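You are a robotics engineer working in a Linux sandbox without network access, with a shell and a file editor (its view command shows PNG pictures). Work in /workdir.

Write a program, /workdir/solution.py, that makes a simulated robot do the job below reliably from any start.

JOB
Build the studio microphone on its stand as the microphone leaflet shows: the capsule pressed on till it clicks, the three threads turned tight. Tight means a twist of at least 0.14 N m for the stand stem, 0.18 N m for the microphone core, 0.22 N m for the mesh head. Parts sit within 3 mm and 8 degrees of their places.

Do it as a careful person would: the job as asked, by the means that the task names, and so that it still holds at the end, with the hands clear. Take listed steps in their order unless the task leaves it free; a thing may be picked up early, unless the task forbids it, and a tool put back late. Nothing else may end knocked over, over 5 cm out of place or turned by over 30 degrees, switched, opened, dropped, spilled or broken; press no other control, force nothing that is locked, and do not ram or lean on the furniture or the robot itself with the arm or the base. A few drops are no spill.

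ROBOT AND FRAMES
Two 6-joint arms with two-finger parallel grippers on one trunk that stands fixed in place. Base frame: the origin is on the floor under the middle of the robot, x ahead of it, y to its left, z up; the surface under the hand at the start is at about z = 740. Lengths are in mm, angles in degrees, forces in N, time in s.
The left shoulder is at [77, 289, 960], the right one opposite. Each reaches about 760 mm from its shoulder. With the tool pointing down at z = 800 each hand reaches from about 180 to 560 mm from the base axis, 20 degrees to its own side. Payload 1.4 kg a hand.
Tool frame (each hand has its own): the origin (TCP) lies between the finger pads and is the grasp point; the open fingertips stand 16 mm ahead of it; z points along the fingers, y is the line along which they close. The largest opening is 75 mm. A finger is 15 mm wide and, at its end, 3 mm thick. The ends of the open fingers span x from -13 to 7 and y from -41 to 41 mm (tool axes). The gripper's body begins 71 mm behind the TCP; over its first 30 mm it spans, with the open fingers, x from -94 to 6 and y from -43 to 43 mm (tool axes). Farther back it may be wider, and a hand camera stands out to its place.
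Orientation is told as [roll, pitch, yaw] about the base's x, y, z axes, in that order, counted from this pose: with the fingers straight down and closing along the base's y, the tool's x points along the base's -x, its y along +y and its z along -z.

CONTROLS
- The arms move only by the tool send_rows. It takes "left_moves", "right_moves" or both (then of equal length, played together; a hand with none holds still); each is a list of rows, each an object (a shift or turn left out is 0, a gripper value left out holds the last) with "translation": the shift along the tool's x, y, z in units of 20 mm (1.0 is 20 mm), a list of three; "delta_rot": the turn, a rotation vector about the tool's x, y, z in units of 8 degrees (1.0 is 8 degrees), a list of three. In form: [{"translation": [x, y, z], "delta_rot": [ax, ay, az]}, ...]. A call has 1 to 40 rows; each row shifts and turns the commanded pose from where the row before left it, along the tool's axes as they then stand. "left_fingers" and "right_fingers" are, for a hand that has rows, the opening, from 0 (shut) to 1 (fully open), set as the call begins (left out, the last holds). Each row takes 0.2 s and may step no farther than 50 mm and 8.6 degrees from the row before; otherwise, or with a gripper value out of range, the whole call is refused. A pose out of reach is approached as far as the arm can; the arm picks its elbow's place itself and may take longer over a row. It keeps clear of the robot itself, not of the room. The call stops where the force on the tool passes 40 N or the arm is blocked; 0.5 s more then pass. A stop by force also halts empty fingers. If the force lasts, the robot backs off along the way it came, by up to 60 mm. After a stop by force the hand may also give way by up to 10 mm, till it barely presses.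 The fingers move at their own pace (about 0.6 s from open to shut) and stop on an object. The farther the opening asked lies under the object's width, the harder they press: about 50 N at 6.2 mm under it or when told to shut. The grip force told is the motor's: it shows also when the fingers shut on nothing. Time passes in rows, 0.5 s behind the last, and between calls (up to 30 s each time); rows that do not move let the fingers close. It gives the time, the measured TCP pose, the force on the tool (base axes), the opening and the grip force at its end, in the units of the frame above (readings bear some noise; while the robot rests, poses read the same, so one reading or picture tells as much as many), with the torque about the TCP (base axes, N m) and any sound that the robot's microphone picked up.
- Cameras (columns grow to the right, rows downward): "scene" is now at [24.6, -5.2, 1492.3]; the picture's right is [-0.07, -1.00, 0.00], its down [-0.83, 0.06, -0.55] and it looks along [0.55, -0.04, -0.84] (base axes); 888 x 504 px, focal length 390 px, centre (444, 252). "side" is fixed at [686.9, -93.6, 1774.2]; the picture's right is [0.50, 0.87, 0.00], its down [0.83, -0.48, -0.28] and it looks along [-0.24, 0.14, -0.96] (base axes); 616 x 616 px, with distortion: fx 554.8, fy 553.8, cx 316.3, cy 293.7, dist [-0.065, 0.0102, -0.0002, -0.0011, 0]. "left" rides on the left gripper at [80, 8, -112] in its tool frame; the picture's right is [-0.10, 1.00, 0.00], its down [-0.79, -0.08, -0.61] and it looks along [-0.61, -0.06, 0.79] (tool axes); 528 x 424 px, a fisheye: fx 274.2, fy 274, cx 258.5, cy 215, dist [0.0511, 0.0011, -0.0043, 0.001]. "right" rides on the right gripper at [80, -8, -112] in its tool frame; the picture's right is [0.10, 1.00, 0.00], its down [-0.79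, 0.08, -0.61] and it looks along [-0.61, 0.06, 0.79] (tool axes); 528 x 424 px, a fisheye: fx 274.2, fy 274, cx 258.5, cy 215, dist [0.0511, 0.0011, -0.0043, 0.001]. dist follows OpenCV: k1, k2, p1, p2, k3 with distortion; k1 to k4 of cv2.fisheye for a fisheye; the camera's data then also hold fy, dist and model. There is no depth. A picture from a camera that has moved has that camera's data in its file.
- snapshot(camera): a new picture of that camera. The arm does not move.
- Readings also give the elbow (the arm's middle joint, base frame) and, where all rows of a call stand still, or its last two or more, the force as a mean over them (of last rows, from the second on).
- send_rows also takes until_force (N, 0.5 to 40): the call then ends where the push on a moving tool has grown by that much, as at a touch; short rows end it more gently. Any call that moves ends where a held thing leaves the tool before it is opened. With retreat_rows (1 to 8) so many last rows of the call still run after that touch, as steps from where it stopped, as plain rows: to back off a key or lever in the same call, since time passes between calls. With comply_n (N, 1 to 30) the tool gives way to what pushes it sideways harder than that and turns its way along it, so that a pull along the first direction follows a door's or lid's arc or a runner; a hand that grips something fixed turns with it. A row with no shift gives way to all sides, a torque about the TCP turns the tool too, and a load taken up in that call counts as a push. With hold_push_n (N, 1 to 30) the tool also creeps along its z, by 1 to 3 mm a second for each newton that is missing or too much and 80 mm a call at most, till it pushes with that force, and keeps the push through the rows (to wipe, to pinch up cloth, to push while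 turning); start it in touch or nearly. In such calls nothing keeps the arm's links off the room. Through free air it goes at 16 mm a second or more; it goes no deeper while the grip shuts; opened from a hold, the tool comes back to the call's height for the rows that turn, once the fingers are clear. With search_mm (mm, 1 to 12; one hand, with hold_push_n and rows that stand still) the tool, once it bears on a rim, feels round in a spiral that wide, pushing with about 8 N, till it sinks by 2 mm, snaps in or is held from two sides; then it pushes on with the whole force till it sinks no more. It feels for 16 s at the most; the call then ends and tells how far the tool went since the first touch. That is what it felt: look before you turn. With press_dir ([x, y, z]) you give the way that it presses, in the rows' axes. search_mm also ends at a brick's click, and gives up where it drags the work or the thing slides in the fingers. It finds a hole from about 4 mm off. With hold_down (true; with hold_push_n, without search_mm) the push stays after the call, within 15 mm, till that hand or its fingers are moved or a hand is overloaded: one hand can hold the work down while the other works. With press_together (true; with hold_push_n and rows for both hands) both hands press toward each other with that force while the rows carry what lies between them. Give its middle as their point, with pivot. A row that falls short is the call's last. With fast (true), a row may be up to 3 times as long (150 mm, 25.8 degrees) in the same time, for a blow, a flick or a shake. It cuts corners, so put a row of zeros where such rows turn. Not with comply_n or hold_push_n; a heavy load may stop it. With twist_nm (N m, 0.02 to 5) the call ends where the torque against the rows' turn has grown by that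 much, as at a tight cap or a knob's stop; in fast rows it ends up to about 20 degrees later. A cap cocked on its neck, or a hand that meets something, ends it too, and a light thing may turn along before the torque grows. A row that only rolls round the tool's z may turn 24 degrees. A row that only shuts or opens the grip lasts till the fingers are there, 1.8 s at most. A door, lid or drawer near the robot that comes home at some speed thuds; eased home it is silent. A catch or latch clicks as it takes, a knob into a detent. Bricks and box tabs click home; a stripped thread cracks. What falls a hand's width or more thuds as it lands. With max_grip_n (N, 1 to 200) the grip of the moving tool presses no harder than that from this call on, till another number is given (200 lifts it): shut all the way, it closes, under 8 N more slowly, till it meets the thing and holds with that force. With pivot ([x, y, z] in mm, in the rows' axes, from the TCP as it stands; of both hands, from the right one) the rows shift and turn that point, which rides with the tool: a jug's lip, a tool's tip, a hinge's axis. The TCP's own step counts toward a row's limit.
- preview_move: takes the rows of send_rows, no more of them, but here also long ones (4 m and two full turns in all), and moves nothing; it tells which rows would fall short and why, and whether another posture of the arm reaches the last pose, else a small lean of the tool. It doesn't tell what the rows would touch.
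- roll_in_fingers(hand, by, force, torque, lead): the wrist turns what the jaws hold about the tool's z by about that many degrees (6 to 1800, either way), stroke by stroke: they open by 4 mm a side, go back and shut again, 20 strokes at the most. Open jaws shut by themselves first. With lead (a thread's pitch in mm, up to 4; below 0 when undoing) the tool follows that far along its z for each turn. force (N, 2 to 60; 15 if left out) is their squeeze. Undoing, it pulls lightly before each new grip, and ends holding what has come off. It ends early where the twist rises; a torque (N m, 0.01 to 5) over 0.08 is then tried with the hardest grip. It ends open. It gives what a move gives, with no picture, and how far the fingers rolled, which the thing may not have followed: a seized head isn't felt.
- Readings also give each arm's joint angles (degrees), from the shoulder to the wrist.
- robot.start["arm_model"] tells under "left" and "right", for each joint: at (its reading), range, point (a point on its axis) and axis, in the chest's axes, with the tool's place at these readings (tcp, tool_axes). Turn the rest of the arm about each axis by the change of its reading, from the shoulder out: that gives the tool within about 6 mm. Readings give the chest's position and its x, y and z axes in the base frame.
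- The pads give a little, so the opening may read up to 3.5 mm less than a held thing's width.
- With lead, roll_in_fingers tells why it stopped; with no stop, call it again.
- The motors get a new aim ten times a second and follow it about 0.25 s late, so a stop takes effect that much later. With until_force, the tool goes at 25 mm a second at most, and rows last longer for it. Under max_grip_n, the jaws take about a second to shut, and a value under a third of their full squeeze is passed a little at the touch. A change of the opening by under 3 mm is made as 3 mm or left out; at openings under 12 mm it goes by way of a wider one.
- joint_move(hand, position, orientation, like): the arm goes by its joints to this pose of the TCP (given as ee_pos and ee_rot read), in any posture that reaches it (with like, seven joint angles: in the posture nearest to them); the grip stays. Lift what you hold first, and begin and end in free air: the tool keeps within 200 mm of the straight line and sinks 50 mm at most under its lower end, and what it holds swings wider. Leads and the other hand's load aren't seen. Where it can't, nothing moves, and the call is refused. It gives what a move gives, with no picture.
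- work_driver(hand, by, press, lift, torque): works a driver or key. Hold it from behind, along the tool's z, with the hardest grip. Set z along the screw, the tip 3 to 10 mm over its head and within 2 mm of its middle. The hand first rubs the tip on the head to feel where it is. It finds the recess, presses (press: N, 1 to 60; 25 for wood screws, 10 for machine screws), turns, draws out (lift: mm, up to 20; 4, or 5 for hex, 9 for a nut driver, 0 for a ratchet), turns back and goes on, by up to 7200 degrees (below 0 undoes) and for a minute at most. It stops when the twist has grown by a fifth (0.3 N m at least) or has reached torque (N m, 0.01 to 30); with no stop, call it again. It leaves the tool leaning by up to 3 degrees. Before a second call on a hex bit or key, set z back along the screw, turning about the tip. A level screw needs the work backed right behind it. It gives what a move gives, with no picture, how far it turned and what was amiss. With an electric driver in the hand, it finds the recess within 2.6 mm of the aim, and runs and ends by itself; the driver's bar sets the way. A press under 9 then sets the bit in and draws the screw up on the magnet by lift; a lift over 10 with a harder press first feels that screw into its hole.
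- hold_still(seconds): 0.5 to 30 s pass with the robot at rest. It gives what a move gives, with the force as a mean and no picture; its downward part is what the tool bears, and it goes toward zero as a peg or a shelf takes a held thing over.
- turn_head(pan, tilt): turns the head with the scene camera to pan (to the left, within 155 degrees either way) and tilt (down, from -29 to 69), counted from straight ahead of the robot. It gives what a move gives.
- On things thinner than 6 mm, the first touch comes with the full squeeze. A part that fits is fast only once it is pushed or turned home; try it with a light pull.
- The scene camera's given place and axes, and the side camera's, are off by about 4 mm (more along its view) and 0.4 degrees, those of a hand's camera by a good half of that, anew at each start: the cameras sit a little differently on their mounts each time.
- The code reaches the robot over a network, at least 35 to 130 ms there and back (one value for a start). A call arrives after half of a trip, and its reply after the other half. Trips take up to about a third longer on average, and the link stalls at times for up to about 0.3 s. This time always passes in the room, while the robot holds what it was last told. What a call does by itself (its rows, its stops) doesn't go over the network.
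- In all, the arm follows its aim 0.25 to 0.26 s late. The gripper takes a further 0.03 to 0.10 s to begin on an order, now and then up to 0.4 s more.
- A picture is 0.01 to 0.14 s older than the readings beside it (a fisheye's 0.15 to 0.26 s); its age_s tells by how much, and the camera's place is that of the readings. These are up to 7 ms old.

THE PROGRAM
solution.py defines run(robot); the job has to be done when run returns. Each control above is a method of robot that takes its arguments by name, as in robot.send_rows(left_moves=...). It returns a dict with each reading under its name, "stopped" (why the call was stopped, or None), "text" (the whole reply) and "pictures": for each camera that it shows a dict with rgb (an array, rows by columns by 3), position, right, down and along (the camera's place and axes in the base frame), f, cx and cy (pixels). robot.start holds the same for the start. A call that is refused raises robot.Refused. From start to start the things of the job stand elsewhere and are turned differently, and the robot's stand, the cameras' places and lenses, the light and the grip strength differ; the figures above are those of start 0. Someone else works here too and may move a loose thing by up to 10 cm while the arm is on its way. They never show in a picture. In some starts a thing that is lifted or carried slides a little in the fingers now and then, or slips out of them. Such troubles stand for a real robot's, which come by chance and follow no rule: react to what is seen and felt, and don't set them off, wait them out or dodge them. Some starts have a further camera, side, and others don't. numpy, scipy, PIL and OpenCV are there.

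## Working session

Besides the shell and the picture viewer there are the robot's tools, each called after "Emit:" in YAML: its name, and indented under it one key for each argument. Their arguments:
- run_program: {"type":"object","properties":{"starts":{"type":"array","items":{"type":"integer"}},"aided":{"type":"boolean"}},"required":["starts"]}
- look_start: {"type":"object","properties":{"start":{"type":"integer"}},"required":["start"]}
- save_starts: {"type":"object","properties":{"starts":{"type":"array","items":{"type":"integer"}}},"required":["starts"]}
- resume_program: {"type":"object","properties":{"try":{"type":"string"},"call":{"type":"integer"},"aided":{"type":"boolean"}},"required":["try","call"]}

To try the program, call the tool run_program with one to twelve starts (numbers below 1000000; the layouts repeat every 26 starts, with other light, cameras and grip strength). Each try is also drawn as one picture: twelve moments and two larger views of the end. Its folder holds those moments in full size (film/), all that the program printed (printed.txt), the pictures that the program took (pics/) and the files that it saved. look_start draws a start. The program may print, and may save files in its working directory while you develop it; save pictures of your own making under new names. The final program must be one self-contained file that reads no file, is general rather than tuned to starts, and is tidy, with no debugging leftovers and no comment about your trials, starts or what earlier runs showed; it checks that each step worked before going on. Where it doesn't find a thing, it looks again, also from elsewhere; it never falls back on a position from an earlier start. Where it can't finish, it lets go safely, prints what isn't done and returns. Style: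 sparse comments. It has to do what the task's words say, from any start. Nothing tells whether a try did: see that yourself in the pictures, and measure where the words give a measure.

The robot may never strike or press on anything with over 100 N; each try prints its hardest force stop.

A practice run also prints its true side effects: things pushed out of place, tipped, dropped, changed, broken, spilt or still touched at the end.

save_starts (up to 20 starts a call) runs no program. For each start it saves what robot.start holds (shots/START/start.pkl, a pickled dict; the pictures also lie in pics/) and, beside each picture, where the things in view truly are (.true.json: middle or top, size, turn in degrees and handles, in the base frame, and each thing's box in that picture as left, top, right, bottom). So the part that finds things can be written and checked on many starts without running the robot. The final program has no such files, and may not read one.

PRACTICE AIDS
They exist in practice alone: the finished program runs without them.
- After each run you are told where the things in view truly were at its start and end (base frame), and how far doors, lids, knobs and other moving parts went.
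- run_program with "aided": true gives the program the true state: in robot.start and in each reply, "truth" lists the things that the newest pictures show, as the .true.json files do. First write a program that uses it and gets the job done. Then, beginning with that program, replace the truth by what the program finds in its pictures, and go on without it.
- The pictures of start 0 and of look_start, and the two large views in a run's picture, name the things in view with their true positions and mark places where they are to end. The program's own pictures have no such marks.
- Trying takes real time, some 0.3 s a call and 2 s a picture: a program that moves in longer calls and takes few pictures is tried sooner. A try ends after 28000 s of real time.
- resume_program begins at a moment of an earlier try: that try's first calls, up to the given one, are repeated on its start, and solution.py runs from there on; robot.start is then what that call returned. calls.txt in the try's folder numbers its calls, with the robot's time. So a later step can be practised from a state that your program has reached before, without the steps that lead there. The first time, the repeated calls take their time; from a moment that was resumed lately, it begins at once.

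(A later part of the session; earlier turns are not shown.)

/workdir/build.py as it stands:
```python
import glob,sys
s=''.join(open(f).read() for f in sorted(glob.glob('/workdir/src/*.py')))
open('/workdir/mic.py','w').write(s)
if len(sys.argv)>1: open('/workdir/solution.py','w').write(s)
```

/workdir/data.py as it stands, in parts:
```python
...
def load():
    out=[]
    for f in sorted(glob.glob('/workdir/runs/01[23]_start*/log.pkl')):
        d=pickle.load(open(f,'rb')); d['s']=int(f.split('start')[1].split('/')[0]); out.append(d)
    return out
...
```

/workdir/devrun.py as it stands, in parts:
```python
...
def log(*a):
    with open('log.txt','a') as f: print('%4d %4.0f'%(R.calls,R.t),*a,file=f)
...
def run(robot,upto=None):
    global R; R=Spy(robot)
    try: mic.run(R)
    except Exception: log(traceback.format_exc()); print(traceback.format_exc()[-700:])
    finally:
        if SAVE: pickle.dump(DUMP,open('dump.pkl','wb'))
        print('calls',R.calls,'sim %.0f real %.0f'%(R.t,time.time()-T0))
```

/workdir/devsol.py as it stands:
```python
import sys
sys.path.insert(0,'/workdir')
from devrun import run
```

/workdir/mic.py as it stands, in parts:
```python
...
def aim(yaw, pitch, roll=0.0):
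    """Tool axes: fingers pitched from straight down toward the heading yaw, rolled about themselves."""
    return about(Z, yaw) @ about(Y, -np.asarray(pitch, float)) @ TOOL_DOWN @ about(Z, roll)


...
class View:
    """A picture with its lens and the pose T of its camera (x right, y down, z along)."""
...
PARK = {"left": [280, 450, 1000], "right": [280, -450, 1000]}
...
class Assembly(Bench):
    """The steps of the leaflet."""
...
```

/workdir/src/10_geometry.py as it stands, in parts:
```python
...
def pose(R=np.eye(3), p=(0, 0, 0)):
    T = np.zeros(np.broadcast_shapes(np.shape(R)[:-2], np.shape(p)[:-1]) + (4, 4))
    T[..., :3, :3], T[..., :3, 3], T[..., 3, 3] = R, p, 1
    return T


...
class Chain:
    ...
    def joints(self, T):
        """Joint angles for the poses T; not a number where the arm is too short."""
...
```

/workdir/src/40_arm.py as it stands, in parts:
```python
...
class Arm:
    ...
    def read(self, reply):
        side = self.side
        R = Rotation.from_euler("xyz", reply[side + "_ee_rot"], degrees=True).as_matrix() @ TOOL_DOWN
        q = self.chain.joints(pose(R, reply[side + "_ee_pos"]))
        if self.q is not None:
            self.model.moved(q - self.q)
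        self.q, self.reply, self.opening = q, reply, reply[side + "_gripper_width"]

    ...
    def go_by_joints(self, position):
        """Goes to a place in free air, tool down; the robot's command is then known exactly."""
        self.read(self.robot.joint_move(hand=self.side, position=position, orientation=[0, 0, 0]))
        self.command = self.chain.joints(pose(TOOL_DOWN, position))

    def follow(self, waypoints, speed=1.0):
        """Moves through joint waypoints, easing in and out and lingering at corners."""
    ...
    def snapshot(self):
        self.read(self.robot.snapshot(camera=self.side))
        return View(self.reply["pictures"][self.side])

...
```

Emit:
run_program:
  starts: [6,1,2,4]
  aided: true

```text
start 6: the program ran to its end; ended at 13 s after 7 calls; force stops 0; side effects: none; picture: runs/033_start6/film.png
truly, at the start (base frame, mm): rubber damper middle [497.0, 349.0, 753.0], turned -62.0 degrees; microphone sleeve middle [363.0, 290.0, 776.0], turned 0.0 degrees; trim ring middle [444.0, -242.0, 756.0], turned 157.0 degrees; pop shield middle [492.0, -210.0, 852.0], turned -90.0 degrees; stand stem middle [434.0, 253.0, 764.0], turned -90.0 degrees; microphone core middle [541.0, 205.0, 771.0], turned 80.0 degrees; microphone capsule middle [515.0, -136.0, 762.0], turned -27.0 degrees; mesh head middle [549.0, 7.0, 775.0], turned -93.0 degrees; microphone stand base middle [430.0, 30.0, 768.0], turned -90.0 degrees; microphone work board middle [420.0, 30.0, 754.0], turned -90.0 degrees
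truly, at the end (base frame, mm): rubber damper middle [497.0, 349.0, 753.0], turned -62.0 degrees; microphone sleeve middle [363.0, 290.0, 776.0], turned 0.0 degrees; trim ring middle [444.0, -242.0, 756.0], turned 157.0 degrees; pop shield middle [492.0, -210.0, 852.0], turned -90.0 degrees; stand stem middle [434.0, 253.0, 764.0], turned -90.0 degrees; microphone core middle [541.0, 205.0, 771.0], turned 80.0 degrees; microphone capsule middle [515.0, -136.0, 762.0], turned -27.0 degrees; mesh head middle [549.0, 7.0, 775.0], turned -93.0 degrees; folded orange t-shirt middle [413.0, -410.0, 771.0], turned -89.0 degrees; folded orange t-shirt middle [423.0, -406.0, 750.0], turned -91.0 degrees; microphone stand base middle [430.0, 30.0, 768.0], turned -90.0 degrees; microphone work board middle [420.0, 30.0, 754.0], turned -90.0 degrees; earplug case middle [430.0, -695.0, 749.0], turned -2.0 degrees; orange t-shirt middle [665.0, -456.0, 778.0], its own corners (two of the hem, then the upper outer ends) [[653.0, -475.0, 745.0], [662.0, -423.0, 746.0], [636.0, -367.0, 745.0], [726.0, -505.0, 745.0]], the middle of its top edge [658.0, -430.0, 813.0], 18% lying open
r/mic.py", line 1648, in sweep
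    self.layout.note(self.look(arm))
                     ~~~~~~~~~^^^^^
  File "/workdir/devrun.py", line 33, in g
    r=f(*a,**k)
  File "/workdir/mic.py", line 1653, in look
    view, layout, base = arm.snapshot(), self.layout, self.layout.base
                         ~~~~~~~~~~~~^^
  File "/workdir/mic.py", line 1332, in snapshot
    self.read(self.robot.snapshot(camera=self.side))
    ~~~~~~~~~^^^^^^^^^^^^^^^^^^^^^^^^^^^^^^^^^^^^^^^
  File "/workdir/mic.py", line 1210, in read
    R = Rotation.from_euler("xyz", reply[side + "_ee_rot"], degrees=True).as_matrix() @ TOOL_DOWN
                                   ~~~~~^^^^^^^^^^^^^^^^^^
KeyError: 'left_ee_rot'

calls 7 sim 12 real 20

start 1: the program ran to its end; ended at 12 s after 7 calls; force stops 0; side effects: none; picture: runs/033_start1/film.png
truly, at the start (base frame, mm): rubber damper middle [602.0, 307.0, 757.0], turned 0.0 degrees; microphone sleeve middle [492.0, 208.0, 776.0], turned -105.0 degrees; trim ring middle [332.0, -171.0, 755.0], turned -98.0 degrees; pop shield middle [542.0, -210.0, 852.0], turned -90.0 degrees; stand stem middle [359.0, 262.0, 764.0], turned -78.0 degrees; microphone core middle [324.0, 148.0, 768.0], turned 121.0 degrees; microphone capsule middle [521.0, 136.0, 762.0], turned 82.0 degrees; mesh head middle [600.0, -11.0, 775.0], turned -84.0 degrees; microphone stand base middle [480.0, 30.0, 768.0], turned -90.0 degrees; microphone work board middle [470.0, 30.0, 754.0], turned -90.0 degrees; folded orange t-shirt middle [463.0, -410.0, 771.0], turned -89.0 degrees
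truly, at the end (base frame, mm): rubber damper middle [602.0, 307.0, 757.0], turned 0.0 degrees; microphone sleeve middle [492.0, 208.0, 776.0], turned -105.0 degrees; trim ring middle [332.0, -171.0, 755.0], turned -98.0 degrees; pop shield middle [542.0, -210.0, 852.0], turned -90.0 degrees; stand stem middle [359.0, 262.0, 764.0], turned -78.0 degrees; microphone core middle [324.0, 148.0, 768.0], turned 121.0 degrees; microphone capsule middle [521.0, 136.0, 762.0], turned 82.0 degrees; mesh head middle [600.0, -11.0, 775.0], turned -84.0 degrees; folded orange t-shirt middle [463.0, -410.0, 771.0], turned -89.0 degrees; folded orange t-shirt middle [473.0, -406.0, 750.0], turned -91.0 degrees; microphone stand base middle [480.0, 30.0, 768.0], turned -90.0 degrees; microphone work board middle [470.0, 30.0, 754.0], turned -90.0 degrees; earplug case middle [480.0, -695.0, 749.0], turned -2.0 degrees
r/mic.py", line 1648, in sweep
    self.layout.note(self.look(arm))
                     ~~~~~~~~~^^^^^
  File "/workdir/devrun.py", line 33, in g
    r=f(*a,**k)
  File "/workdir/mic.py", line 1653, in look
    view, layout, base = arm.snapshot(), self.layout, self.layout.base
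                         ~~~~~~~~~~~~^^
  File "/workdir/mic.py", line 1332, in snapshot
    self.read(self.robot.snapshot(camera=self.side))
    ~~~~~~~~~^^^^^^^^^^^^^^^^^^^^^^^^^^^^^^^^^^^^^^^
  File "/workdir/mic.py", line 1210, in read
    R = Rotation.from_euler("xyz", reply[side + "_ee_rot"], degrees=True).as_matrix() @ TOOL_DOWN
                                   ~~~~~^^^^^^^^^^^^^^^^^^
KeyError: 'left_ee_rot'

calls 7 sim 12 real 20

start 2: the program ran to its end; ended at 14 s after 7 calls; force stops 0; side effects: none; picture: runs/033_start2/film.png
truly, at the start (base frame, mm): rubber damper middle [277.0, 265.0, 753.0], turned -80.0 degrees; microphone sleeve middle [502.0, 330.0, 776.0], turned -23.0 degrees; trim ring middle [289.0, -205.0, 756.0], turned 144.0 degrees; pop shield middle [492.0, -210.0, 852.0], turned -90.0 degrees; stand stem middle [309.0, 363.0, 752.0], turned 116.0 degrees; microphone core middle [400.0, 325.0, 770.0], turned -153.0 degrees; microphone capsule middle [472.0, 147.0, 762.0], turned 98.0 degrees; mesh head middle [511.0, -129.0, 775.0], turned 101.0 degrees; microphone stand base middle [430.0, 30.0, 768.0], turned -90.0 degrees; microphone work board middle [420.0, 30.0, 754.0], turned -90.0 degrees; folded orange t-shirt middle [413.0, -410.0, 771.0], turned -89.0 degrees
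truly, at the end (base frame, mm): rubber damper middle [277.0, 265.0, 753.0], turned -80.0 degrees; microphone sleeve middle [502.0, 330.0, 776.0], turned -23.0 degrees; trim ring middle [289.0, -205.0, 756.0], turned 144.0 degrees; pop shield middle [492.0, -210.0, 852.0], turned -90.0 degrees; stand stem middle [309.0, 363.0, 752.0], turned 116.0 degrees; microphone core middle [400.0, 325.0, 770.0], turned -153.0 degrees; microphone capsule middle [472.0, 147.0, 762.0], turned 98.0 degrees; mesh head middle [511.0, -129.0, 775.0], turned 101.0 degrees; folded orange t-shirt middle [413.0, -410.0, 771.0], turned -89.0 degrees; folded orange t-shirt middle [423.0, -406.0, 750.0], turned -91.0 degrees; microphone stand base middle [430.0, 30.0, 768.0], turned -90.0 degrees; microphone work board middle [420.0, 30.0, 754.0], turned -90.0 degrees; earplug case middle [430.0, -695.0, 749.0], turned -2.0 degrees; orange t-shirt middle [665.0, -456.0, 778.0], its own corners (two of the hem, then the upper outer ends) [[653.0, -475.0, 745.0], [662.0, -423.0, 746.0], [636.0, -367.0, 745.0], [726.0, -505.0, 745.0]], the middle of its top edge [658.0, -430.0, 813.0], 18% lying open
r/mic.py", line 1648, in sweep
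    self.layout.note(self.look(arm))
                     ~~~~~~~~~^^^^^
  File "/workdir/devrun.py", line 33, in g
    r=f(*a,**k)
  File "/workdir/mic.py", line 1653, in look
    view, layout, base = arm.snapshot(), self.layout, self.layout.base
                         ~~~~~~~~~~~~^^
  File "/workdir/mic.py", line 1332, in snapshot
    self.read(self.robot.snapshot(camera=self.side))
    ~~~~~~~~~^^^^^^^^^^^^^^^^^^^^^^^^^^^^^^^^^^^^^^^
  File "/workdir/mic.py", line 1210, in read
    R = Rotation.from_euler("xyz", reply[side + "_ee_rot"], degrees=True).as_matrix() @ TOOL_DOWN
                                   ~~~~~^^^^^^^^^^^^^^^^^^
KeyError: 'left_ee_rot'

calls 7 sim 13 real 22

start 4: the program ran to its end; ended at 13 s after 7 calls; force stops 0; side effects: none; picture: runs/033_start4/film.png
truly, at the start (base frame, mm): rubber damper middle [330.0, 138.0, 754.0], turned -80.0 degrees; microphone sleeve middle [414.0, 209.0, 776.0], turned -97.0 degrees; trim ring middle [349.0, -77.0, 756.0], turned 156.0 degrees; pop shield middle [542.0, -210.0, 852.0], turned -90.0 degrees; stand stem middle [455.0, 153.0, 764.0], turned -92.0 degrees; microphone core middle [621.0, 298.0, 766.0], turned 2.0 degrees; microphone capsule middle [399.0, -157.0, 762.0], turned -107.0 degrees; mesh head middle [488.0, -82.0, 775.0], turned 95.0 degrees; microphone stand base middle [480.0, 30.0, 768.0], turned -90.0 degrees; microphone work board middle [470.0, 30.0, 754.0], turned -90.0 degrees; folded orange t-shirt middle [463.0, -410.0, 771.0], turned -89.0 degrees; folded orange t-shirt middle [473.0, -406.0, 750.0], turned -91.0 degrees
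truly, at the end (base frame, mm): rubber damper middle [330.0, 138.0, 754.0], turned -80.0 degrees; microphone sleeve middle [414.0, 209.0, 776.0], turned -97.0 degrees; trim ring middle [349.0, -77.0, 756.0], turned 156.0 degrees; pop shield middle [542.0, -210.0, 852.0], turned -90.0 degrees; stand stem middle [455.0, 153.0, 764.0], turned -92.0 degrees; microphone core middle [621.0, 298.0, 766.0], turned 2.0 degrees; microphone capsule middle [399.0, -157.0, 762.0], turned -107.0 degrees; mesh head middle [488.0, -82.0, 775.0], turned 95.0 degrees; folded orange t-shirt middle [463.0, -410.0, 771.0], turned -89.0 degrees; folded orange t-shirt middle [473.0, -406.0, 750.0], turned -91.0 degrees; microphone stand base middle [480.0, 30.0, 768.0], turned -90.0 degrees; microphone work board middle [470.0, 30.0, 754.0], turned -90.0 degrees; earplug case middle [480.0, -695.0, 749.0], turned -2.0 degrees
r/mic.py", line 1648, in sweep
    self.layout.note(self.look(arm))
                     ~~~~~~~~~^^^^^
  File "/workdir/devrun.py", line 33, in g
    r=f(*a,**k)
  File "/workdir/mic.py", line 1653, in look
    view, layout, base = arm.snapshot(), self.layout, self.layout.base
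                         ~~~~~~~~~~~~^^
  File "/workdir/mic.py", line 1332, in snapshot
    self.read(self.robot.snapshot(camera=self.side))
    ~~~~~~~~~^^^^^^^^^^^^^^^^^^^^^^^^^^^^^^^^^^^^^^^
  File "/workdir/mic.py", line 1210, in read
    R = Rotation.from_euler("xyz", reply[side + "_ee_rot"], degrees=True).as_matrix() @ TOOL_DOWN
                                   ~~~~~^^^^^^^^^^^^^^^^^^
KeyError: 'left_ee_rot'

calls 7 sim 13 real 21
```

```bash
cd /workdir; python3 - <<'EOF'
def sub(f,a,b):
    s=open(f).read(); assert s.count(a)==1,(f,a,s.count(a)); open(f,'w').write(s.replace(a,b))
sub('src/40_arm.py','''        self.read(self.robot.snapshot(camera=self.side))
        return View(self.reply["pictures"][self.side])
''','''        return View(self.robot.snapshot(camera=self.side)["pictures"][self.side])
''')
EOF
python3 build.py; wc -l mic.py; cat runs/033_start*/log.txt; sed -i 's/print(traceback.format_exc()\[-700:\])/print(traceback.format_exc()[-200:])/' devrun.py
```

```text
2054 mic.py
   5    4 survey stem:None
   7   12 Traceback (most recent call last):
  File "/workdir/devrun.py", line 74, in run
    try: mic.run(R)
         ~~~~~~~^^^
  File "/workdir/mic.py", line 2048, in run
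    job.build(done)
    ~~~~~~~~~^^^^^^
  File "/workdir/mic.py", line 2036, in build
    self.begin()
    ~~~~~~~~~~^^
  File "/workdir/mic.py", line 1623, in begin
    self.sweep(2)
    ~~~~~~~~~~^^^
  File "/workdir/mic.py", line 1648, in sweep
    self.layout.note(self.look(arm))
                     ~~~~~~~~~^^^^^
  File "/workdir/devrun.py", line 33, in g
    r=f(*a,**k)
  File "/workdir/mic.py", line 1653, in look
    view, layout, base = arm.snapshot(), self.layout, self.layout.base
                         ~~~~~~~~~~~~^^
  File "/workdir/mic.py", line 1332, in snapshot
    self.read(self.robot.snapshot(camera=self.side))
    ~~~~~~~~~^^^^^^^^^^^^^^^^^^^^^^^^^^^^^^^^^^^^^^^
  File "/workdir/mic.py", line 1210, in read
    R = Rotation.from_euler("xyz", reply[side + "_ee_rot"], degrees=True).as_matrix() @ TOOL_DOWN
                                   ~~~~~^^^^^^^^^^^^^^^^^^
KeyError: 'left_ee_rot'

   5    4 survey stem:None core:None
   7   13 Traceback (most recent call last):
  File "/workdir/devrun.py", line 74, in run
    try: mic.run(R)
         ~~~~~~~^^^
  File "/workdir/mic.py", line 2048, in run
    job.build(done)
    ~~~~~~~~~^^^^^^
  File "/workdir/mic.py", line 2036, in build
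    self.begin()
    ~~~~~~~~~~^^
  File "/workdir/mic.py", line 1623, in begin
    self.sweep(2)
    ~~~~~~~~~~^^^
  File "/workdir/mic.py", line 1648, in sweep
    self.layout.note(self.look(arm))
                     ~~~~~~~~~^^^^^
  File "/workdir/devrun.py", line 33, in g
    r=f(*a,**k)
  File "/workdir/mic.py", line 1653, in look
    view, layout, base = arm.snapshot(), self.layout, self.layout.base
                         ~~~~~~~~~~~~^^
  File "/workdir/mic.py", line 1332, in snapshot
    self.read(self.robot.snapshot(camera=self.side))
    ~~~~~~~~~^^^^^^^^^^^^^^^^^^^^^^^^^^^^^^^^^^^^^^^
  File "/workdir/mic.py", line 1210, in read
    R = Rotation.from_euler("xyz", reply[side + "_ee_rot"], degrees=True).as_matrix() @ TOOL_DOWN
                                   ~~~~~^^^^^^^^^^^^^^^^^^
KeyError: 'left_ee_rot'

   5    4 survey stem:None
   7   13 Traceback (most recent call last):
  File "/workdir/devrun.py", line 74, in run
    try: mic.run(R)
         ~~~~~~~^^^
  File "/workdir/mic.py", line 2048, in run
    job.build(done)
    ~~~~~~~~~^^^^^^
  File "/workdir/mic.py", line 2036, in build
    self.begin()
    ~~~~~~~~~~^^
  File "/workdir/mic.py", line 1623, in begin
    self.sweep(2)
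    ~~~~~~~~~~^^^
  File "/workdir/mic.py", line 1648, in sweep
    self.layout.note(self.look(arm))
                     ~~~~~~~~~^^^^^
  File "/workdir/devrun.py", line 33, in g
    r=f(*a,**k)
  File "/workdir/mic.py", line 1653, in look
    view, layout, base = arm.snapshot(), self.layout, self.layout.base
                         ~~~~~~~~~~~~^^
  File "/workdir/mic.py", line 1332, in snapshot
    self.read(self.robot.snapshot(camera=self.side))
    ~~~~~~~~~^^^^^^^^^^^^^^^^^^^^^^^^^^^^^^^^^^^^^^^
  File "/workdir/mic.py", line 1210, in read
    R = Rotation.from_euler("xyz", reply[side + "_ee_rot"], degrees=True).as_matrix() @ TOOL_DOWN
                                   ~~~~~^^^^^^^^^^^^^^^^^^
KeyError: 'left_ee_rot'

   5    4 survey stem:None
   7   12 Traceback (most recent call last):
  File "/workdir/devrun.py", line 74, in run
    try: mic.run(R)
         ~~~~~~~^^^
  File "/workdir/mic.py", line 2048, in run
    job.build(done)
    ~~~~~~~~~^^^^^^
  File "/workdir/mic.py", line 2036, in build
    self.begin()
    ~~~~~~~~~~^^
  File "/workdir/mic.py", line 1623, in begin
    self.sweep(2)
    ~~~~~~~~~~^^^
  File "/workdir/mic.py", line 1648, in sweep
    self.layout.note(self.look(arm))
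                     ~~~~~~~~~^^^^^
  File "/workdir/devrun.py", line 33, in g
    r=f(*a,**k)
  File "/workdir/mic.py", line 1653, in look
    view, layout, base = arm.snapshot(), self.layout, self.layout.base
                         ~~~~~~~~~~~~^^
  File "/workdir/mic.py", line 1332, in snapshot
    self.read(self.robot.snapshot(camera=self.side))
    ~~~~~~~~~^^^^^^^^^^^^^^^^^^^^^^^^^^^^^^^^^^^^^^^
  File "/workdir/mic.py", line 1210, in read
    R = Rotation.from_euler("xyz", reply[side + "_ee_rot"], degrees=True).as_matrix() @ TOOL_DOWN
                                   ~~~~~^^^^^^^^^^^^^^^^^^
KeyError: 'left_ee_rot'
```

Emit:
run_program:
  starts: [6]
  aided: true

```text
start 6: the program ran to its end; ended at 1506 s after 876 calls; force stops 0; side effects: none; picture: runs/034_start6/film.png
truly, at the start (base frame, mm): rubber damper middle [497.0, 349.0, 753.0], turned -62.0 degrees; microphone sleeve middle [363.0, 290.0, 776.0], turned 0.0 degrees; trim ring middle [444.0, -242.0, 756.0], turned 157.0 degrees; pop shield middle [492.0, -210.0, 852.0], turned -90.0 degrees; stand stem middle [434.0, 253.0, 764.0], turned -90.0 degrees; microphone core middle [541.0, 205.0, 771.0], turned 80.0 degrees; microphone capsule middle [515.0, -136.0, 762.0], turned -27.0 degrees; mesh head middle [549.0, 7.0, 775.0], turned -93.0 degrees; microphone stand base middle [430.0, 30.0, 768.0], turned -90.0 degrees; microphone work board middle [420.0, 30.0, 754.0], turned -90.0 degrees
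truly, at the end (base frame, mm): rubber damper middle [432.0, 30.0, 821.0], turned 164.0 degrees; microphone sleeve middle [432.0, 31.0, 868.0], turned -42.0 degrees; trim ring middle [432.0, 31.0, 897.0], turned -177.0 degrees; pop shield middle [378.0, 32.0, 866.0], turned -91.0 degrees; stand stem middle [432.0, 31.0, 805.0], turned 153.0 degrees; microphone core middle [432.0, 31.0, 872.0], turned 117.0 degrees; microphone capsule middle [432.0, 31.0, 919.0], turned -43.0 degrees; mesh head middle [432.0, 31.0, 924.0], turned -99.0 degrees; microphone stand base middle [432.0, 31.0, 768.0], turned -91.0 degrees; microphone work board middle [420.0, 30.0, 754.0], turned -90.0 degrees
Trying again: the left hand was stopped: stopped in row 3 (left hand): the held thing left the tool; the commanded pose is now the measured one
The microphone is built.
calls 876 sim 1506 real 1653
```

```bash
cd /workdir; cut -c1-210 runs/034_start6/log.txt
```

```text
   5    4 survey stem:None
  17   33 seek stand stem err [-1.2 -0.8  0. ] 0deg
  19   42 confirm stand stem True err [-1.8 -0.5  0.4] 1deg TRUE [434. 253. 764.] y-90 t90
  19   42 plan stand stem left lean 100 w 24 [27.6  0.   6.3] cost 0.0 spin 270 (array([302. , 243.3, 764. ]), array([ 0.7, -0.7,  0. ]))
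  22   53 confirm stand stem True err [-2.1  0.1  0.4] 1deg TRUE [434. 253. 764.] y-90 t90
  29   67 took stand stem w 22.4 lean 99.7 [27.1  0.   5.9] F 27.1
  43   87 confirm stand stem True err [-1.8 -0.6  0. ] 0deg TRUE [326. 221. 764.] y-135 t90
  43   87 plan stand stem left lean 60 w 24 [27.1  0.  25.3] cost 0.0 spin 270 None
  45   91 confirm stand stem True err [-2.  -0.3  0.5] 1deg TRUE [326. 221. 764.] y-135 t90
  49   99 took stand stem w 22.8 lean 60.0 [27.3  0.  24.9] F 27.7
  55  111   fit stand stem prior [-0.4  4.4 22.7] tilt [ 0.7 -2. ] -> [-0.9  4.7 23.8] tilt [ 0.6 -2.1] e 0.91 c 0.62 anch [ 0.8  1.1 -0.6] [ 0.4 -0.   0.4] TRUE [-1.  5. 24.] y155 t3
  63  120   fit stand stem prior [ 0.2  0.  13.4] tilt [-0. -0.] -> [ 0.2  0.1 13.6] tilt [ 0.6 -0.6] e 0.85 c 0.27 anch [ 1.3  1.6 -0.6] [ 0.2 -0.   0.2] TRUE [ 0.  0. 13.] y155 t1
  70  127   fit stand stem prior [-1.8 -1.8 15.8] tilt [-0. -0.] -> [-1.8 -1.8 15.6] tilt [-0.7  0.6] e 0.85 c 0.44 anch [0.9 1.1 0. ] [ 0.2 -0.   0.2] TRUE [-2. -2. 15.] y155 t0
  75  134  lower from [-3.2 -1.7 14.6] tilt [ 0.1 -0.2]
  81  142  lowered [-1.4 -0.3  5.3] tilt [0.1 0.2] effort [ 2.9 -1.6 -2.8 -0.   0.  -0.1]
  83  142   fit stand stem prior [0.2 0.1 5.3] tilt [0.  0.2] -> [0.3 0.2 5.2] tilt [-1.   0.9] e 0.84 c 0.03 anch [ 0.9  1.  -0.2] [-0.2  0.  -0.2] TRUE [0. 0. 5.] y154 t0
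  86  149  reach left stand stem lean 10 [ 8.9  0.  38. ] 24.0
 113  192   stroke left 220 False M 0.12 w 22.4
 133  224   stroke left 220 False M 0.10 w 22.4
 153  255   stroke left 220 False M 0.05 w 22.8
 173  286   stroke left 220 False M 0.09 w 22.4
 194  318   stroke left 210 True M 0.43 w 22.4
 200  333   stroke left 15 True M 0.45 w 22.8
 206  342   fit stand stem prior [0. 0. 0.] tilt [0. 0.] -> [1.  0.3 0.3] tilt [ 0.5 -0.3] e 0.62 c -0.47 anch [ 1.  -0.2  0.2] [0.1 0.2 0.4] TRUE [0. 0. 0.] y154 t0
 206  342 DONE stand stem TRUE [0. 0. 0.] y154 t0 real 388
 211  354 survey
 213  361 confirm rubber damper True err [-2.5 -0.2  0.3] 0deg TRUE [497. 350. 752.] y-63 t28
 213  361 plan rubber damper left lean 30 w 34 [ 5.   0.  12.5] cost 0.6 spin 270 None
 216  368 confirm rubber damper True err [-2.9  0.1  0.7] 2deg TRUE [497. 350. 752.] y-63 t28
 223  381 took rubber damper w 32.0 lean 30.0 [ 5.8  0.  12.9] F 11.5
 228  392   fit rubber damper prior [ 0.3  1.6 32.9] tilt [ 0.8 -0.2] -> [ 0.5  1.5 33. ] tilt [ 1.4 -0.2] e 1.30 c -0.74 anch [ 0.2 -0.2  0.3] [ 0.1 -0.1  0. ] TRUE [-1.  3. 32.] y166 t3
 234  399   fit rubber damper prior [ 0.9 -0.2 24. ] tilt [-0.3 -0.1] -> [ 0.9 -0.2 24. ] tilt [ 0.2 -0. ] e 1.31 c -0.80 anch [ 0.4 -0.1  0.5] [0.1 0.1 0.2] TRUE [ 0.  1. 23.] y166 t2
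 234  399  lower from [ 0.9 -0.2 24. ] tilt [ 0.2 -0. ]
 244  413  lowered [ 0.6 -0.9  1.1] tilt [-0.1  0.3] effort [ 0.2 -0.5 -2.   0.  -0.1  0.1]
 246  413   fit rubber damper prior [ 0.5 -0.4  1.8] tilt [-0.3  0.1] -> [ 0.7 -0.5  1.6] tilt [-0.2  0.4] e 1.29 c -0.79 anch [ 0.6 -0.1  1.3] [ 0.1 -0.1  0. ] TRUE [0. 0. 1.] y166 t2
 252  422   fit rubber damper prior [0. 0. 0.] tilt [0. 0.] -> [-0.3 -0.3  0.9] tilt [0.3 0.8] e 1.04 c -0.48 anch [ 0.3 -0.6  0.8] [0.1 0.1 0.4] TRUE [-1.  0.  0.] y166 t0
 252  422 DONE rubber damper TRUE [-1.  0.  0.] y166 t0 real 481
 257  433 survey
 259  443 confirm microphone core True err [-1.1  1.4  0.6] 17deg TRUE [541. 205. 771.] y80 t95
 259  443 plan microphone core left lean 100 w 35 [43.4  0.   3.5] cost 0.0 spin 270 (array([429. , 177.6, 773.8]), array([0.7, 0.7, 0. ]))
 261  450 confirm microphone core True err [-1.4  1.2  0.6] 18deg TRUE [541. 205. 771.] y80 t95
 268  463 took microphone core w 35.2 lean 100.7 [47.   0.   4.8] F 27.5
 283  483 confirm microphone core True err [-1.2  0.4  0.6] 12deg TRUE [463. 209. 772.] y122 t93
 283  483 plan microphone core left lean 60 w 35 [40.9  0.  33.3] cost 0.0 spin 260 None
 285  487 confirm microphone core True err [-1.3  1.1  0.5] 12deg TRUE [463. 209. 772.] y122 t93
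 292  500 took microphone core w 35.2 lean 59.4 [40.   0.  33.5] F 25.8
 297  511   fit microphone core prior [-3.8  4.2 17.3] tilt [ 1.9 -1. ] -> [-3.3  3.6 17.5] tilt [ 1.7 -1.2] e 0.80 c 0.14 anch [ 0.   0.2 -0.4] [ 0.5 -0.4  0.2] TRUE [-3.  4. 17.] y135 t3
 305  520   fit microphone core prior [-0.6 -0.1 11.3] tilt [-0.  -0.4] -> [-0.1 -0.5 11.3] tilt [ 0.2 -0.7] e 0.73 c 0.25 anch [ 0.5  0.6 -0.2] [ 0.2 -0.3 -0.2] TRUE [ 0.  0. 11.] y135 t1
 310  528  lower from [-0.6 -0.5 14.1] tilt [ 0.2 -0.2]
 316  538  lowered [-0.9 -0.   4.2] tilt [-0.  0.] effort [ 2.1 -1.6 -2.8 -0.  -0.  -0. ]
 318  538   fit microphone core prior [-0.5  0.3  4.7] tilt [-0.3 -0.2] -> [-0.6  0.3  4.6] tilt [-0.5 -0.1] e 0.71 c 0.22 anch [ 0.5  0.7 -0.4] [ 0.1 -0.2 -0.2] TRUE [0. 0. 4.] y135 t0
 321  544  reach left microphone core lean 10 [11.6  0.  53.8] 35.0
 348  587   stroke left 220 False M 0.05 w 35.2
 368  619   stroke left 220 False M 0.07 w 35.2
 388  650   stroke left 220 False M 0.08 w 35.2
 408  681   stroke left 220 False M 0.02 w 35.2
 428  713   stroke left 215 True M 0.43 w 35.2
 434  728   stroke left 15 True M 0.51 w 35.2
 440  738   fit microphone core prior [0. 0. 0.] tilt [0. 0.] -> [0.5 0.2 0.3] tilt [-1.4 -0.5] e 0.69 c 0.23 anch [ 0.5 -0.2  0. ] [0.1 0.4 0.3] TRUE [0. 0. 0.] y121 t0
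 440  738 DONE microphone core TRUE [0. 0. 0.] y121 t0 real 856
 445  749 survey
 447  756 confirm sleeve True err [-1.8 -0.4 -0. ] 0deg TRUE [363. 290. 776.] y0 t0
 447  756 plan sleeve left lean 20 w 44 [12.5  0.  31. ] cost 0.0 spin 0 None
 450  761 confirm sleeve True err [-2.2  0.5 -0. ] 0deg TRUE [363. 290. 776.] y0 t0
 455  771 took sleeve w 43.2 lean 19.5 [11.7  0.  30.8] F 16.1
 460  782   fit sleeve prior [-2.1  0.4 90.7] tilt [0.6 0.1] -> [-1.5 -0.2 90.3] tilt [ 1.5 -0.2] e 0.95 c 0.21 anch [ 0.1 -0.6  0.4] [ 0.1 -0.1  0. ] TRUE [-3.  -1.  89.5] y-39 t0
 468  792   fit sleeve prior [-0.1  0.1 67.5] tilt [ 0.1 -0.3] -> [-0.6  0.4 68. ] tilt [-0.6 -0.9] e 0.86 c 0.47 anch [-0.2 -0.9  0.4] [0.  0.  0.2] TRUE [-1.   0.  66.5] y-39 t1
 473  799  lower from [ 1.8 -0.6 66.3] tilt [0.1 0.2]
 500  833  lowered [-0.3  0.3  0.2] tilt [ 0.  -0.1] effort [-0.3 -0.  -2.4 -0.  -0.  -0. ]
 502  833   fit sleeve prior [-0.8  0.   0.6] tilt [-0.3 -0.2] -> [-0.3  0.1  0. ] tilt [ 0.2 -0.3] e 1.20 c 0.90 anch [-1.  -1.3  0.4] [ 0.2 -0.1  0.4] TRUE [-1.   0.  -0.5] y-38 t1
 508  843   fit sleeve prior [0. 0. 0.] tilt [0. 0.] -> [ 0.1 -0.3 -0.5] tilt [ 0.5 -1.2] e 1.09 c 1.15 anch [0.8 0.4 0.5] [-0.  -0.2 -0.2] TRUE [-1.   0.  -0.5] y-38 t0
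 508  843 DONE sleeve TRUE [-1.   0.  -0.5] y-38 t0 real 993
 513  856 survey
 515  863 confirm trim ring True err [3.5 2.2 0.5] 0deg TRUE [ 444. -242.  756.] y157 t0
 515  863 plan trim ring right lean 40 w 46 [ 8.3  0.  17.5] cost 1.9 spin 190 None
 518  869 confirm trim ring True err [3.6 1.5 0.5] 0deg TRUE [ 444. -242.  756.] y157 t0
 526  883 took trim ring w 44.8 lean 40.4 [ 8.5  0.  17.8] F 16.3
 532  895   fit trim ring prior [ 2.6 -4.8 46.4] tilt [-0.2  0. ] -> [ 4.  -3.4 46.3] tilt [0.7 0.2] e 0.96 c 0.59 anch [0.1 0.4 0.5] [0.2 0.  0.2] TRUE [ 4. -4. 45.] y-172 t0
 540  904   fit trim ring prior [ 0.  -1.1 20.6] tilt [-0.1 -0.2] -> [ 0.3 -0.8 20.4] tilt [-0.8 -0.5] e 0.88 c 0.19 anch [ 0.2 -0.   0.4] [0.4 0.1 0.2] TRUE [ 0. -1. 20.] y-172 t1
 542  908  lower from [-0.5 -1.  20.5] tilt [-0.5 -0.5]
 550  919  lowered [ 0.4  0.1 -0.2] tilt [-0.1 -0.1] effort [ 0.3  0.2 -1.3  0.  -0.   0. ]
 552  919   fit trim ring prior [0.1 0.  0.2] tilt [-0.2 -0.2] -> [0.  0.  0.3] tilt [0.8 0.4] e 1.11 c 0.08 anch [ 0.3 -0.3  0.2] [ 0.3 -0.   0.4] TRUE [0. 0. 0.] y-172 t0
 558  928   fit trim ring prior [0. 0. 0.] tilt [0. 0.] -> [ 0.4  0.3 -0.2] tilt [1.1 0.5] e 1.02 c 0.28 anch [-0.  -0.3 -0.4] [0.3 0.2 0. ] TRUE [0. 0. 0.] y-172 t0
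 558  928 DONE trim ring TRUE [0. 0. 0.] y-172 t0 real 1089
 563  941 survey
 565  951 confirm capsule True err [ 2.   1.5 -0.2] 0deg TRUE [ 515. -136.  762.] y-27 t0
 565  951 plan capsule left lean 50 w 25 [10.1  0.  18.6] cost 0.2 spin 330 None
 570  971 confirm capsule True err [ 4.1  0.2 -0.2] 0deg TRUE [ 515. -136.  762.] y-27 t0
 576  982 took capsule w 24.0 lean 50.5 [10.7 -0.  18.3] F 27.2
 582  994   fit capsule prior [-2.3 -0.9 24.1] tilt [ 0.7 -0.4] -> [-2.1 -1.3 26.9] tilt [ 1.8 -1.6] e 1.08 c -0.50 anch [-0.4 -0.4  0. ] [-0.1 -0.1 -0.4] TRUE [-2.  -1.  26.1] y-36 t1
 586  998   fit capsule prior [-0.2 -0.1 11.6] tilt [-0.2 -0.1] -> [-0.8  0.1 11.7] tilt [-0.2 -0.3] e 1.09 c -0.67 anch [-0.   0.  -0.2] [-0.2  0.1 -0.4] TRUE [-1.   0.  11.2] y-36 t2
 589 1004  lower from [-0.1 -0.7 13.3] tilt [0.2 0.1]
 595 1013  lowered [-0.5  0.5  1.7] tilt [-0.1  0.1] effort [ 0.8 -0.4 -3.1  0.   0.  -0. ]
 597 1013   fit capsule prior [-0.3  0.3  2.9] tilt [-0.3  0.1] -> [-0.2 -0.4  2.7] tilt [-0.5 -0. ] e 0.83 c -0.71 anch [-0.2 -0.1 -0.2] [-0.2  0.1 -0.4] TRUE [ 0.  -1.   2.2] y-36 t2
 600 1020  reach left capsule lean 10 [ 4.1  0.  22.6] 25.0
 612 1049    !! snap None
 618 1058   fit capsule prior [0. 0. 0.] tilt [0. 0.] -> [-0.  -0.1  0.9] tilt [-1.5 -0.4] e 0.97 c 0.20 anch [-0.3 -0.5  0. ] [ 0.3 -0.3 -0.2] TRUE [0.  0.  0.2] y-40 t0
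 618 1058 DONE capsule TRUE [0.  0.  0.2] y-40 t0 real 1219
 623 1069 survey
 625 1076 confirm mesh head True err [ 1.2  1.5 -0.2] 1deg TRUE [549.   7. 775.] y-93 t0
 625 1076 plan mesh head right lean 30 w 45 [14.   0.  28.1] cost 0.0 spin 40 None
 630 1093 confirm mesh head True err [ 1.5  1.5 -0.2] 1deg TRUE [549.   7. 775.] y-93 t0
 638 1108 took mesh head w 43.2 lean 30.1 [15.8 -0.  27.1] F 21.1
 644 1119   fit mesh head prior [ 1.4 -0.5 41.6] tilt [0.3 0.3] -> [ 2.  -0.1 43.6] tilt [1.1 1.9] e 0.99 c 0.17 anch [-0.  0.  0.] [-0.3 -0.2 -0.2] TRUE [ 2.   0.  43.5] y-83 t1
 652 1128   fit mesh head prior [-0.1  1.2 12.6] tilt [-0.1  0. ] -> [-0.   0.7 12.7] tilt [0.2 0.3] e 0.85 c 0.04 anch [ 0.2 -0.1  0. ] [-0.4 -0.2 -0.4] TRUE [ 0.   1.  12.5] y-83 t1
 657 1136  lower from [ 0.1  0.5 11. ] tilt [-0.1 -0.2]
 659 1139  lowered [ 0.3 -0.4  5.4] tilt [0.1 0.3] effort [-0.4 -0.   0.2  0.   0.  -0. ]
 661 1139   fit mesh head prior [ 0.  -0.2  5.4] tilt [0.1 0.3] -> [ 0.3 -0.4  5. ] tilt [0.8 1.4] e 0.86 c 0.13 anch [-0.  0.  0.] [-0.4 -0.2 -0.4] TRUE [ 0.  -1.   5.5] y-83 t0
 664 1146  reach left mesh head lean 10 [ 7.5  0.  30.1] 45.0
 690 1187   stroke left 220 False M 0.07 w 43.6
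 710 1219   stroke left 220 False M 0.04 w 43.2
 730 1250   stroke left 220 False M -0.01 w 44.0
 750 1282   stroke left 220 False M 0.01 w 44.0
 771 1315   stroke left 220 True M 0.43 w 43.2
 781 1336    !! None stopped in row 3 (left hand): the held thing left the tool; the commanded pose is now the measured one
 781 1336 withdraw m.lean(q, -3 * Z) for q in way[last + 1:at + 1]]) |     ~~~~~~~^^^^^^^^^^^^^^^^^^^^^^^^^^^^^^^^^^^^^^^^^^^^^^^^^^^^^^^^^ |   File "/workdir/mic.py", line 1243, in run |     raise Trouble("the
 782 1337    !! None stopped in row 1 (left hand): the held thing left the tool; the commanded pose is now the measured one
 784 1341  reach left mesh head lean 10 [ 7.5  0.  30.1] 45.0
 794 1363   stroke left 15 True M 0.50 w 43.2
 800 1374   stroke left 15 True M 0.47 w 43.2
 807 1386   fit mesh head prior [0. 0. 0.] tilt [0. 0.] -> [ 0.2 -0.4  1. ] tilt [0.1 1.7] e 0.81 c 0.81 anch [ 1.  -0.8 -0.1] [-0.1 -0.  -0.2] TRUE [0.  0.  0.5] y-99 t0
 807 1386 DONE mesh head TRUE [0.  0.  0.5] y-99 t0 real 1541
 812 1398 survey
 814 1403 confirm pop shield True err [ 4.5  2.2 -0.9] 0deg TRUE [ 493. -210.  852.] y-90 t2
 814 1403 plan pop shield right lean 70 w 12 [93.2  0.  45.2] cost 0.0 spin 0 None
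 817 1412 confirm pop shield True err [ 3.5  0.4 -0.9] 1deg TRUE [ 493. -210.  852.] y-90 t2
 824 1424 took pop shield w 13.2 lean 70.0 [93.2 -0.  44.6] F 28.1
 830 1440   fit pop shield prior [ 1.1 -0.7 34.2] tilt [-0.   0.3] -> [-0.4 -1.7 38.9] tilt [ 3.9 -0.7] e 0.92 c 0.52 anch [-0.1 -0.8 -0.2] [ 0.2 -0.2  0.4] TRUE [ 0.  -1.  36.9] y-91 t4
 836 1447   fit pop shield prior [-0.2 -0.4 18.6] tilt [-0.   0.2] -> [ 0.9  0.7 18. ] tilt [0.3 0.4] e 0.86 c 0.59 anch [ 0.1 -1.   0.2] [ 0.8 -0.3  0.5] TRUE [ 1.   1.  16.9] y-91 t1
 842 1454   fit pop shield prior [-1.4  0.5 20.2] tilt [0.2 0.2] -> [-0.8  1.7 20.4] tilt [0.  1.1] e 0.87 c 0.47 anch [ 0.2 -1.   0.4] [ 1.2 -0.1  0.2] TRUE [ 0.   1.  18.9] y-90 t1
 849 1462   fit pop shield prior [-0.8  1.8 19.1] tilt [0.5 0.5] -> [-2.1  1.6 18.5] tilt [0.3 0.7] e 0.88 c 0.56 anch [-0.  -0.8 -0.2] [-1. -0.  0.] TRUE [-1.   2.  17.9] y-90 t1
 854 1470  lower from [-1.   3.8 22.2] tilt [-0.4  0. ]
 864 1485  lowered [ 0.2 -0.   1.1] tilt [-0.4 -0.2] effort [ 1.4  0.4 -4.9 -0.   0.  -0.1]
 866 1485   fit pop shield prior [-0.1  0.5  1.9] tilt [-0.4 -0.4] -> [-1.5  0.2 -1.2] tilt [-0.8 -0.3] e 1.03 c 0.50 anch [ 0.  -0.2  0. ] [-1.   0.2 -0.4] TRUE [0.  0.  0.9] y-90 t1
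 872 1494   fit pop shield prior [0. 0. 0.] tilt [0. 0.] -> [-0.8  0.8 -1. ] tilt [-0.2 -0.2] e 0.96 c 0.52 anch [-0.  -0.  -0.2] [ 0.6 -0.1  0.2] TRUE [0.  1.  0.9] y-91 t0
 872 1494 DONE pop shield TRUE [0.  1.  0.9] y-91 t0 real 1645
 872 1494 withdraw 
```

View /workdir/runs/034_start6/film.png

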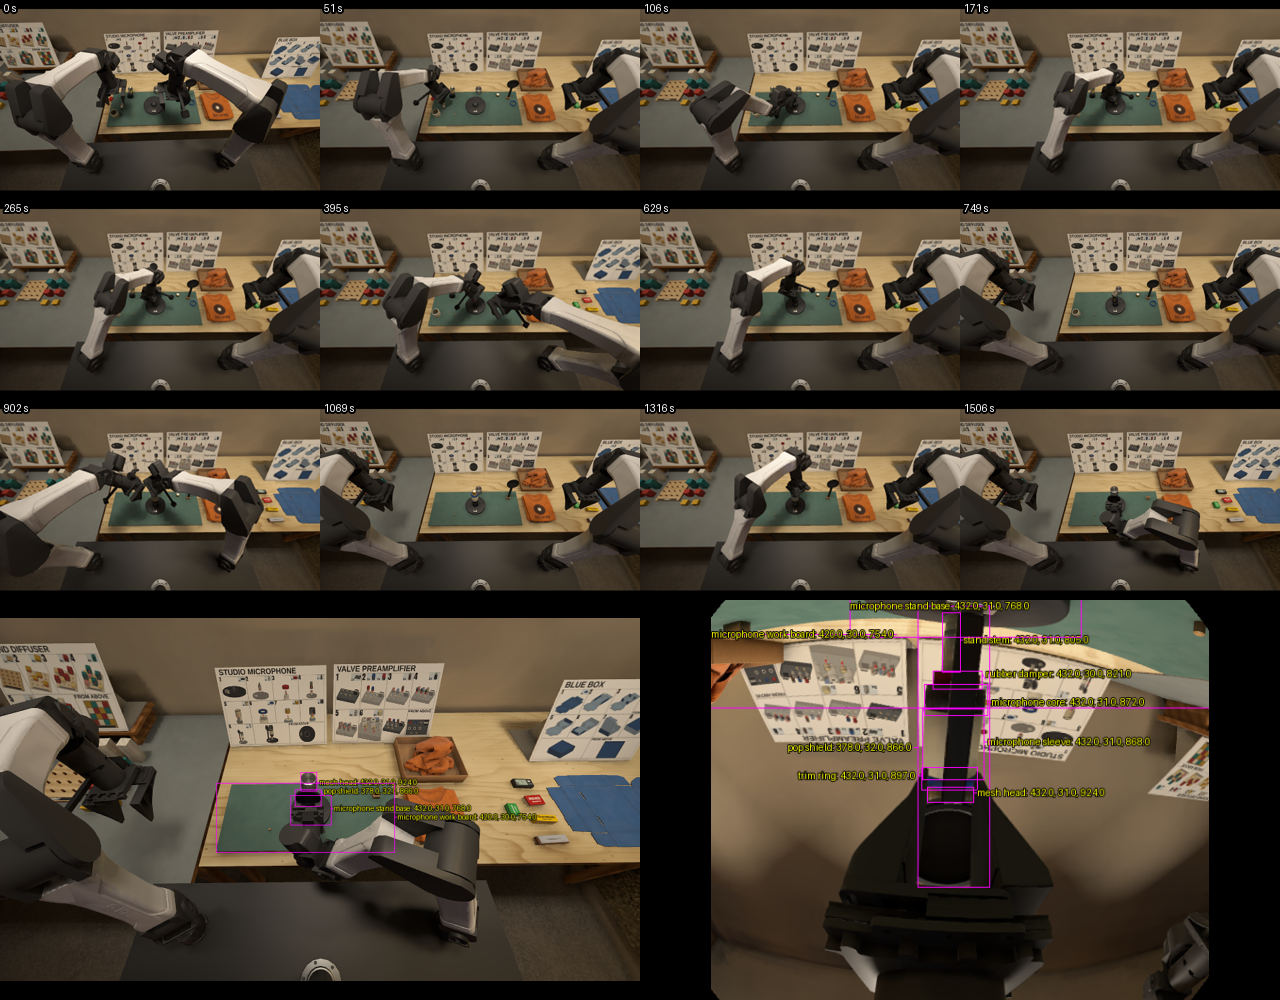

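```bash
cd /workdir
python3 - <<'EOF'
import pickle,numpy as np
D=pickle.load(open('/workdir/runs/034_start6/dump.pkl','rb'))
print([(d['call'],d['truth']['microphone stand base']['centre'][:2],d['truth']['microphone stand base']['yaw']) for d in D][::2])
EOF
sed -n 765,800p runs/034_start6/calls.txt | tr '\n' ';'
cat > solution.py <<'EOF'
import sys
sys.path.insert(0,'/workdir')
from dev import *
def run(robot):
    b=Assembly(robot); a=b.arms[0]; L=[]
    for h in b.arms: h.go_by_joints(PARK[h.side])
    rng=np.random.default_rng(int(abs(robot.start['left_ee_pos'][1])*10))
    for pos,pitch in (([480,100,960],40),([560,130,900],60)):
        q=a.chain.joints(pose(aim(-25,pitch),pos)); a.follow([q]); 
        def go(rows,tag):
            c0,q0,t0=a.command.copy(),a.q.copy(),a.reply['time']; a.run(rows); L.append((tag,c0,np.array(rows),q0,a.q.copy(),a.reply['time']-t0))
        for i in range(3): go([a.command],'still')
        way=np.ones(6)
        for i in range(36):
            if i%12==0: way=-way
            go([a.command+way*np.array([.08,.16,.12,.1,.1,.1])]*2,'creep')
        for i in range(3): go([a.command],'still')
        for i in range(24):
            go([q+rng.normal(size=6)*[.4,.8,.6,.5,.5,.5]]*3,'step')
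        for i in range(12):
            c=q+rng.normal(size=6)*.3; amp=np.linspace(1,0,13)*(-1)**np.arange(13)*(-1)**i
            go(list(c+np.outer(amp,[.6,1.6,1.2,.7,.7,.7]))+[c],'dither')
    pickle.dump(L,open('fr.pkl','wb'))
EOF
```

```text
[(55, [430.0, 30.0], -90.0), (70, [430.0, 30.0], -90.0), (206, [431.0, 30.0], -90.0), (234, [431.0, 30.0], -90.0), (252, [431.0, 30.0], -90.0), (305, [431.0, 30.0], -90.0), (440, [432.0, 31.0], -91.0), (468, [432.0, 31.0], -91.0), (508, [432.0, 31.0], -91.0), (540, [432.0, 31.0], -91.0), (558, [432.0, 31.0], -91.0), (586, [432.0, 31.0], -91.0), (618, [432.0, 31.0], -91.0), (652, [432.0, 31.0], -91.0), (807, [432.0, 31.0], -91.0), (836, [432.0, 31.0], -91.0), (849, [432.0, 31.0], -91.0), (872, [432.0, 31.0], -91.0)]
765 1308.2 s send_rows;766 1309.3 s send_rows;767 1310.5 s send_rows;768 1311.7 s send_rows;769 1313.0 s send_rows;770 1313.7 s send_rows;771 1314.6 s send_rows;772 1316.2 s send_rows;773 1317.4 s send_rows;774 1325.2 s send_rows;775 1326.3 s send_rows;776 1328.9 s send_rows;777 1330.6 s send_rows;778 1331.3 s send_rows;779 1332.1 s send_rows;780 1333.4 s send_rows;781 1336.0 s send_rows;782 1336.6 s send_rows;783 1340.6 s send_rows;784 1341.4 s joint_move;785 1343.5 s send_rows;786 1347.7 s send_rows;787 1347.8 s snapshot;788 1350.6 s send_rows;789 1352.2 s send_rows;790 1353.4 s send_rows;791 1358.0 s send_rows;792 1359.1 s send_rows;793 1361.7 s send_rows;794 1363.4 s send_rows;795 1365.0 s send_rows;796 1366.1 s send_rows;797 1368.5 s send_rows;798 1369.7 s send_rows;799 1372.2 s send_rows;800 1373.9 s send_rows;
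```

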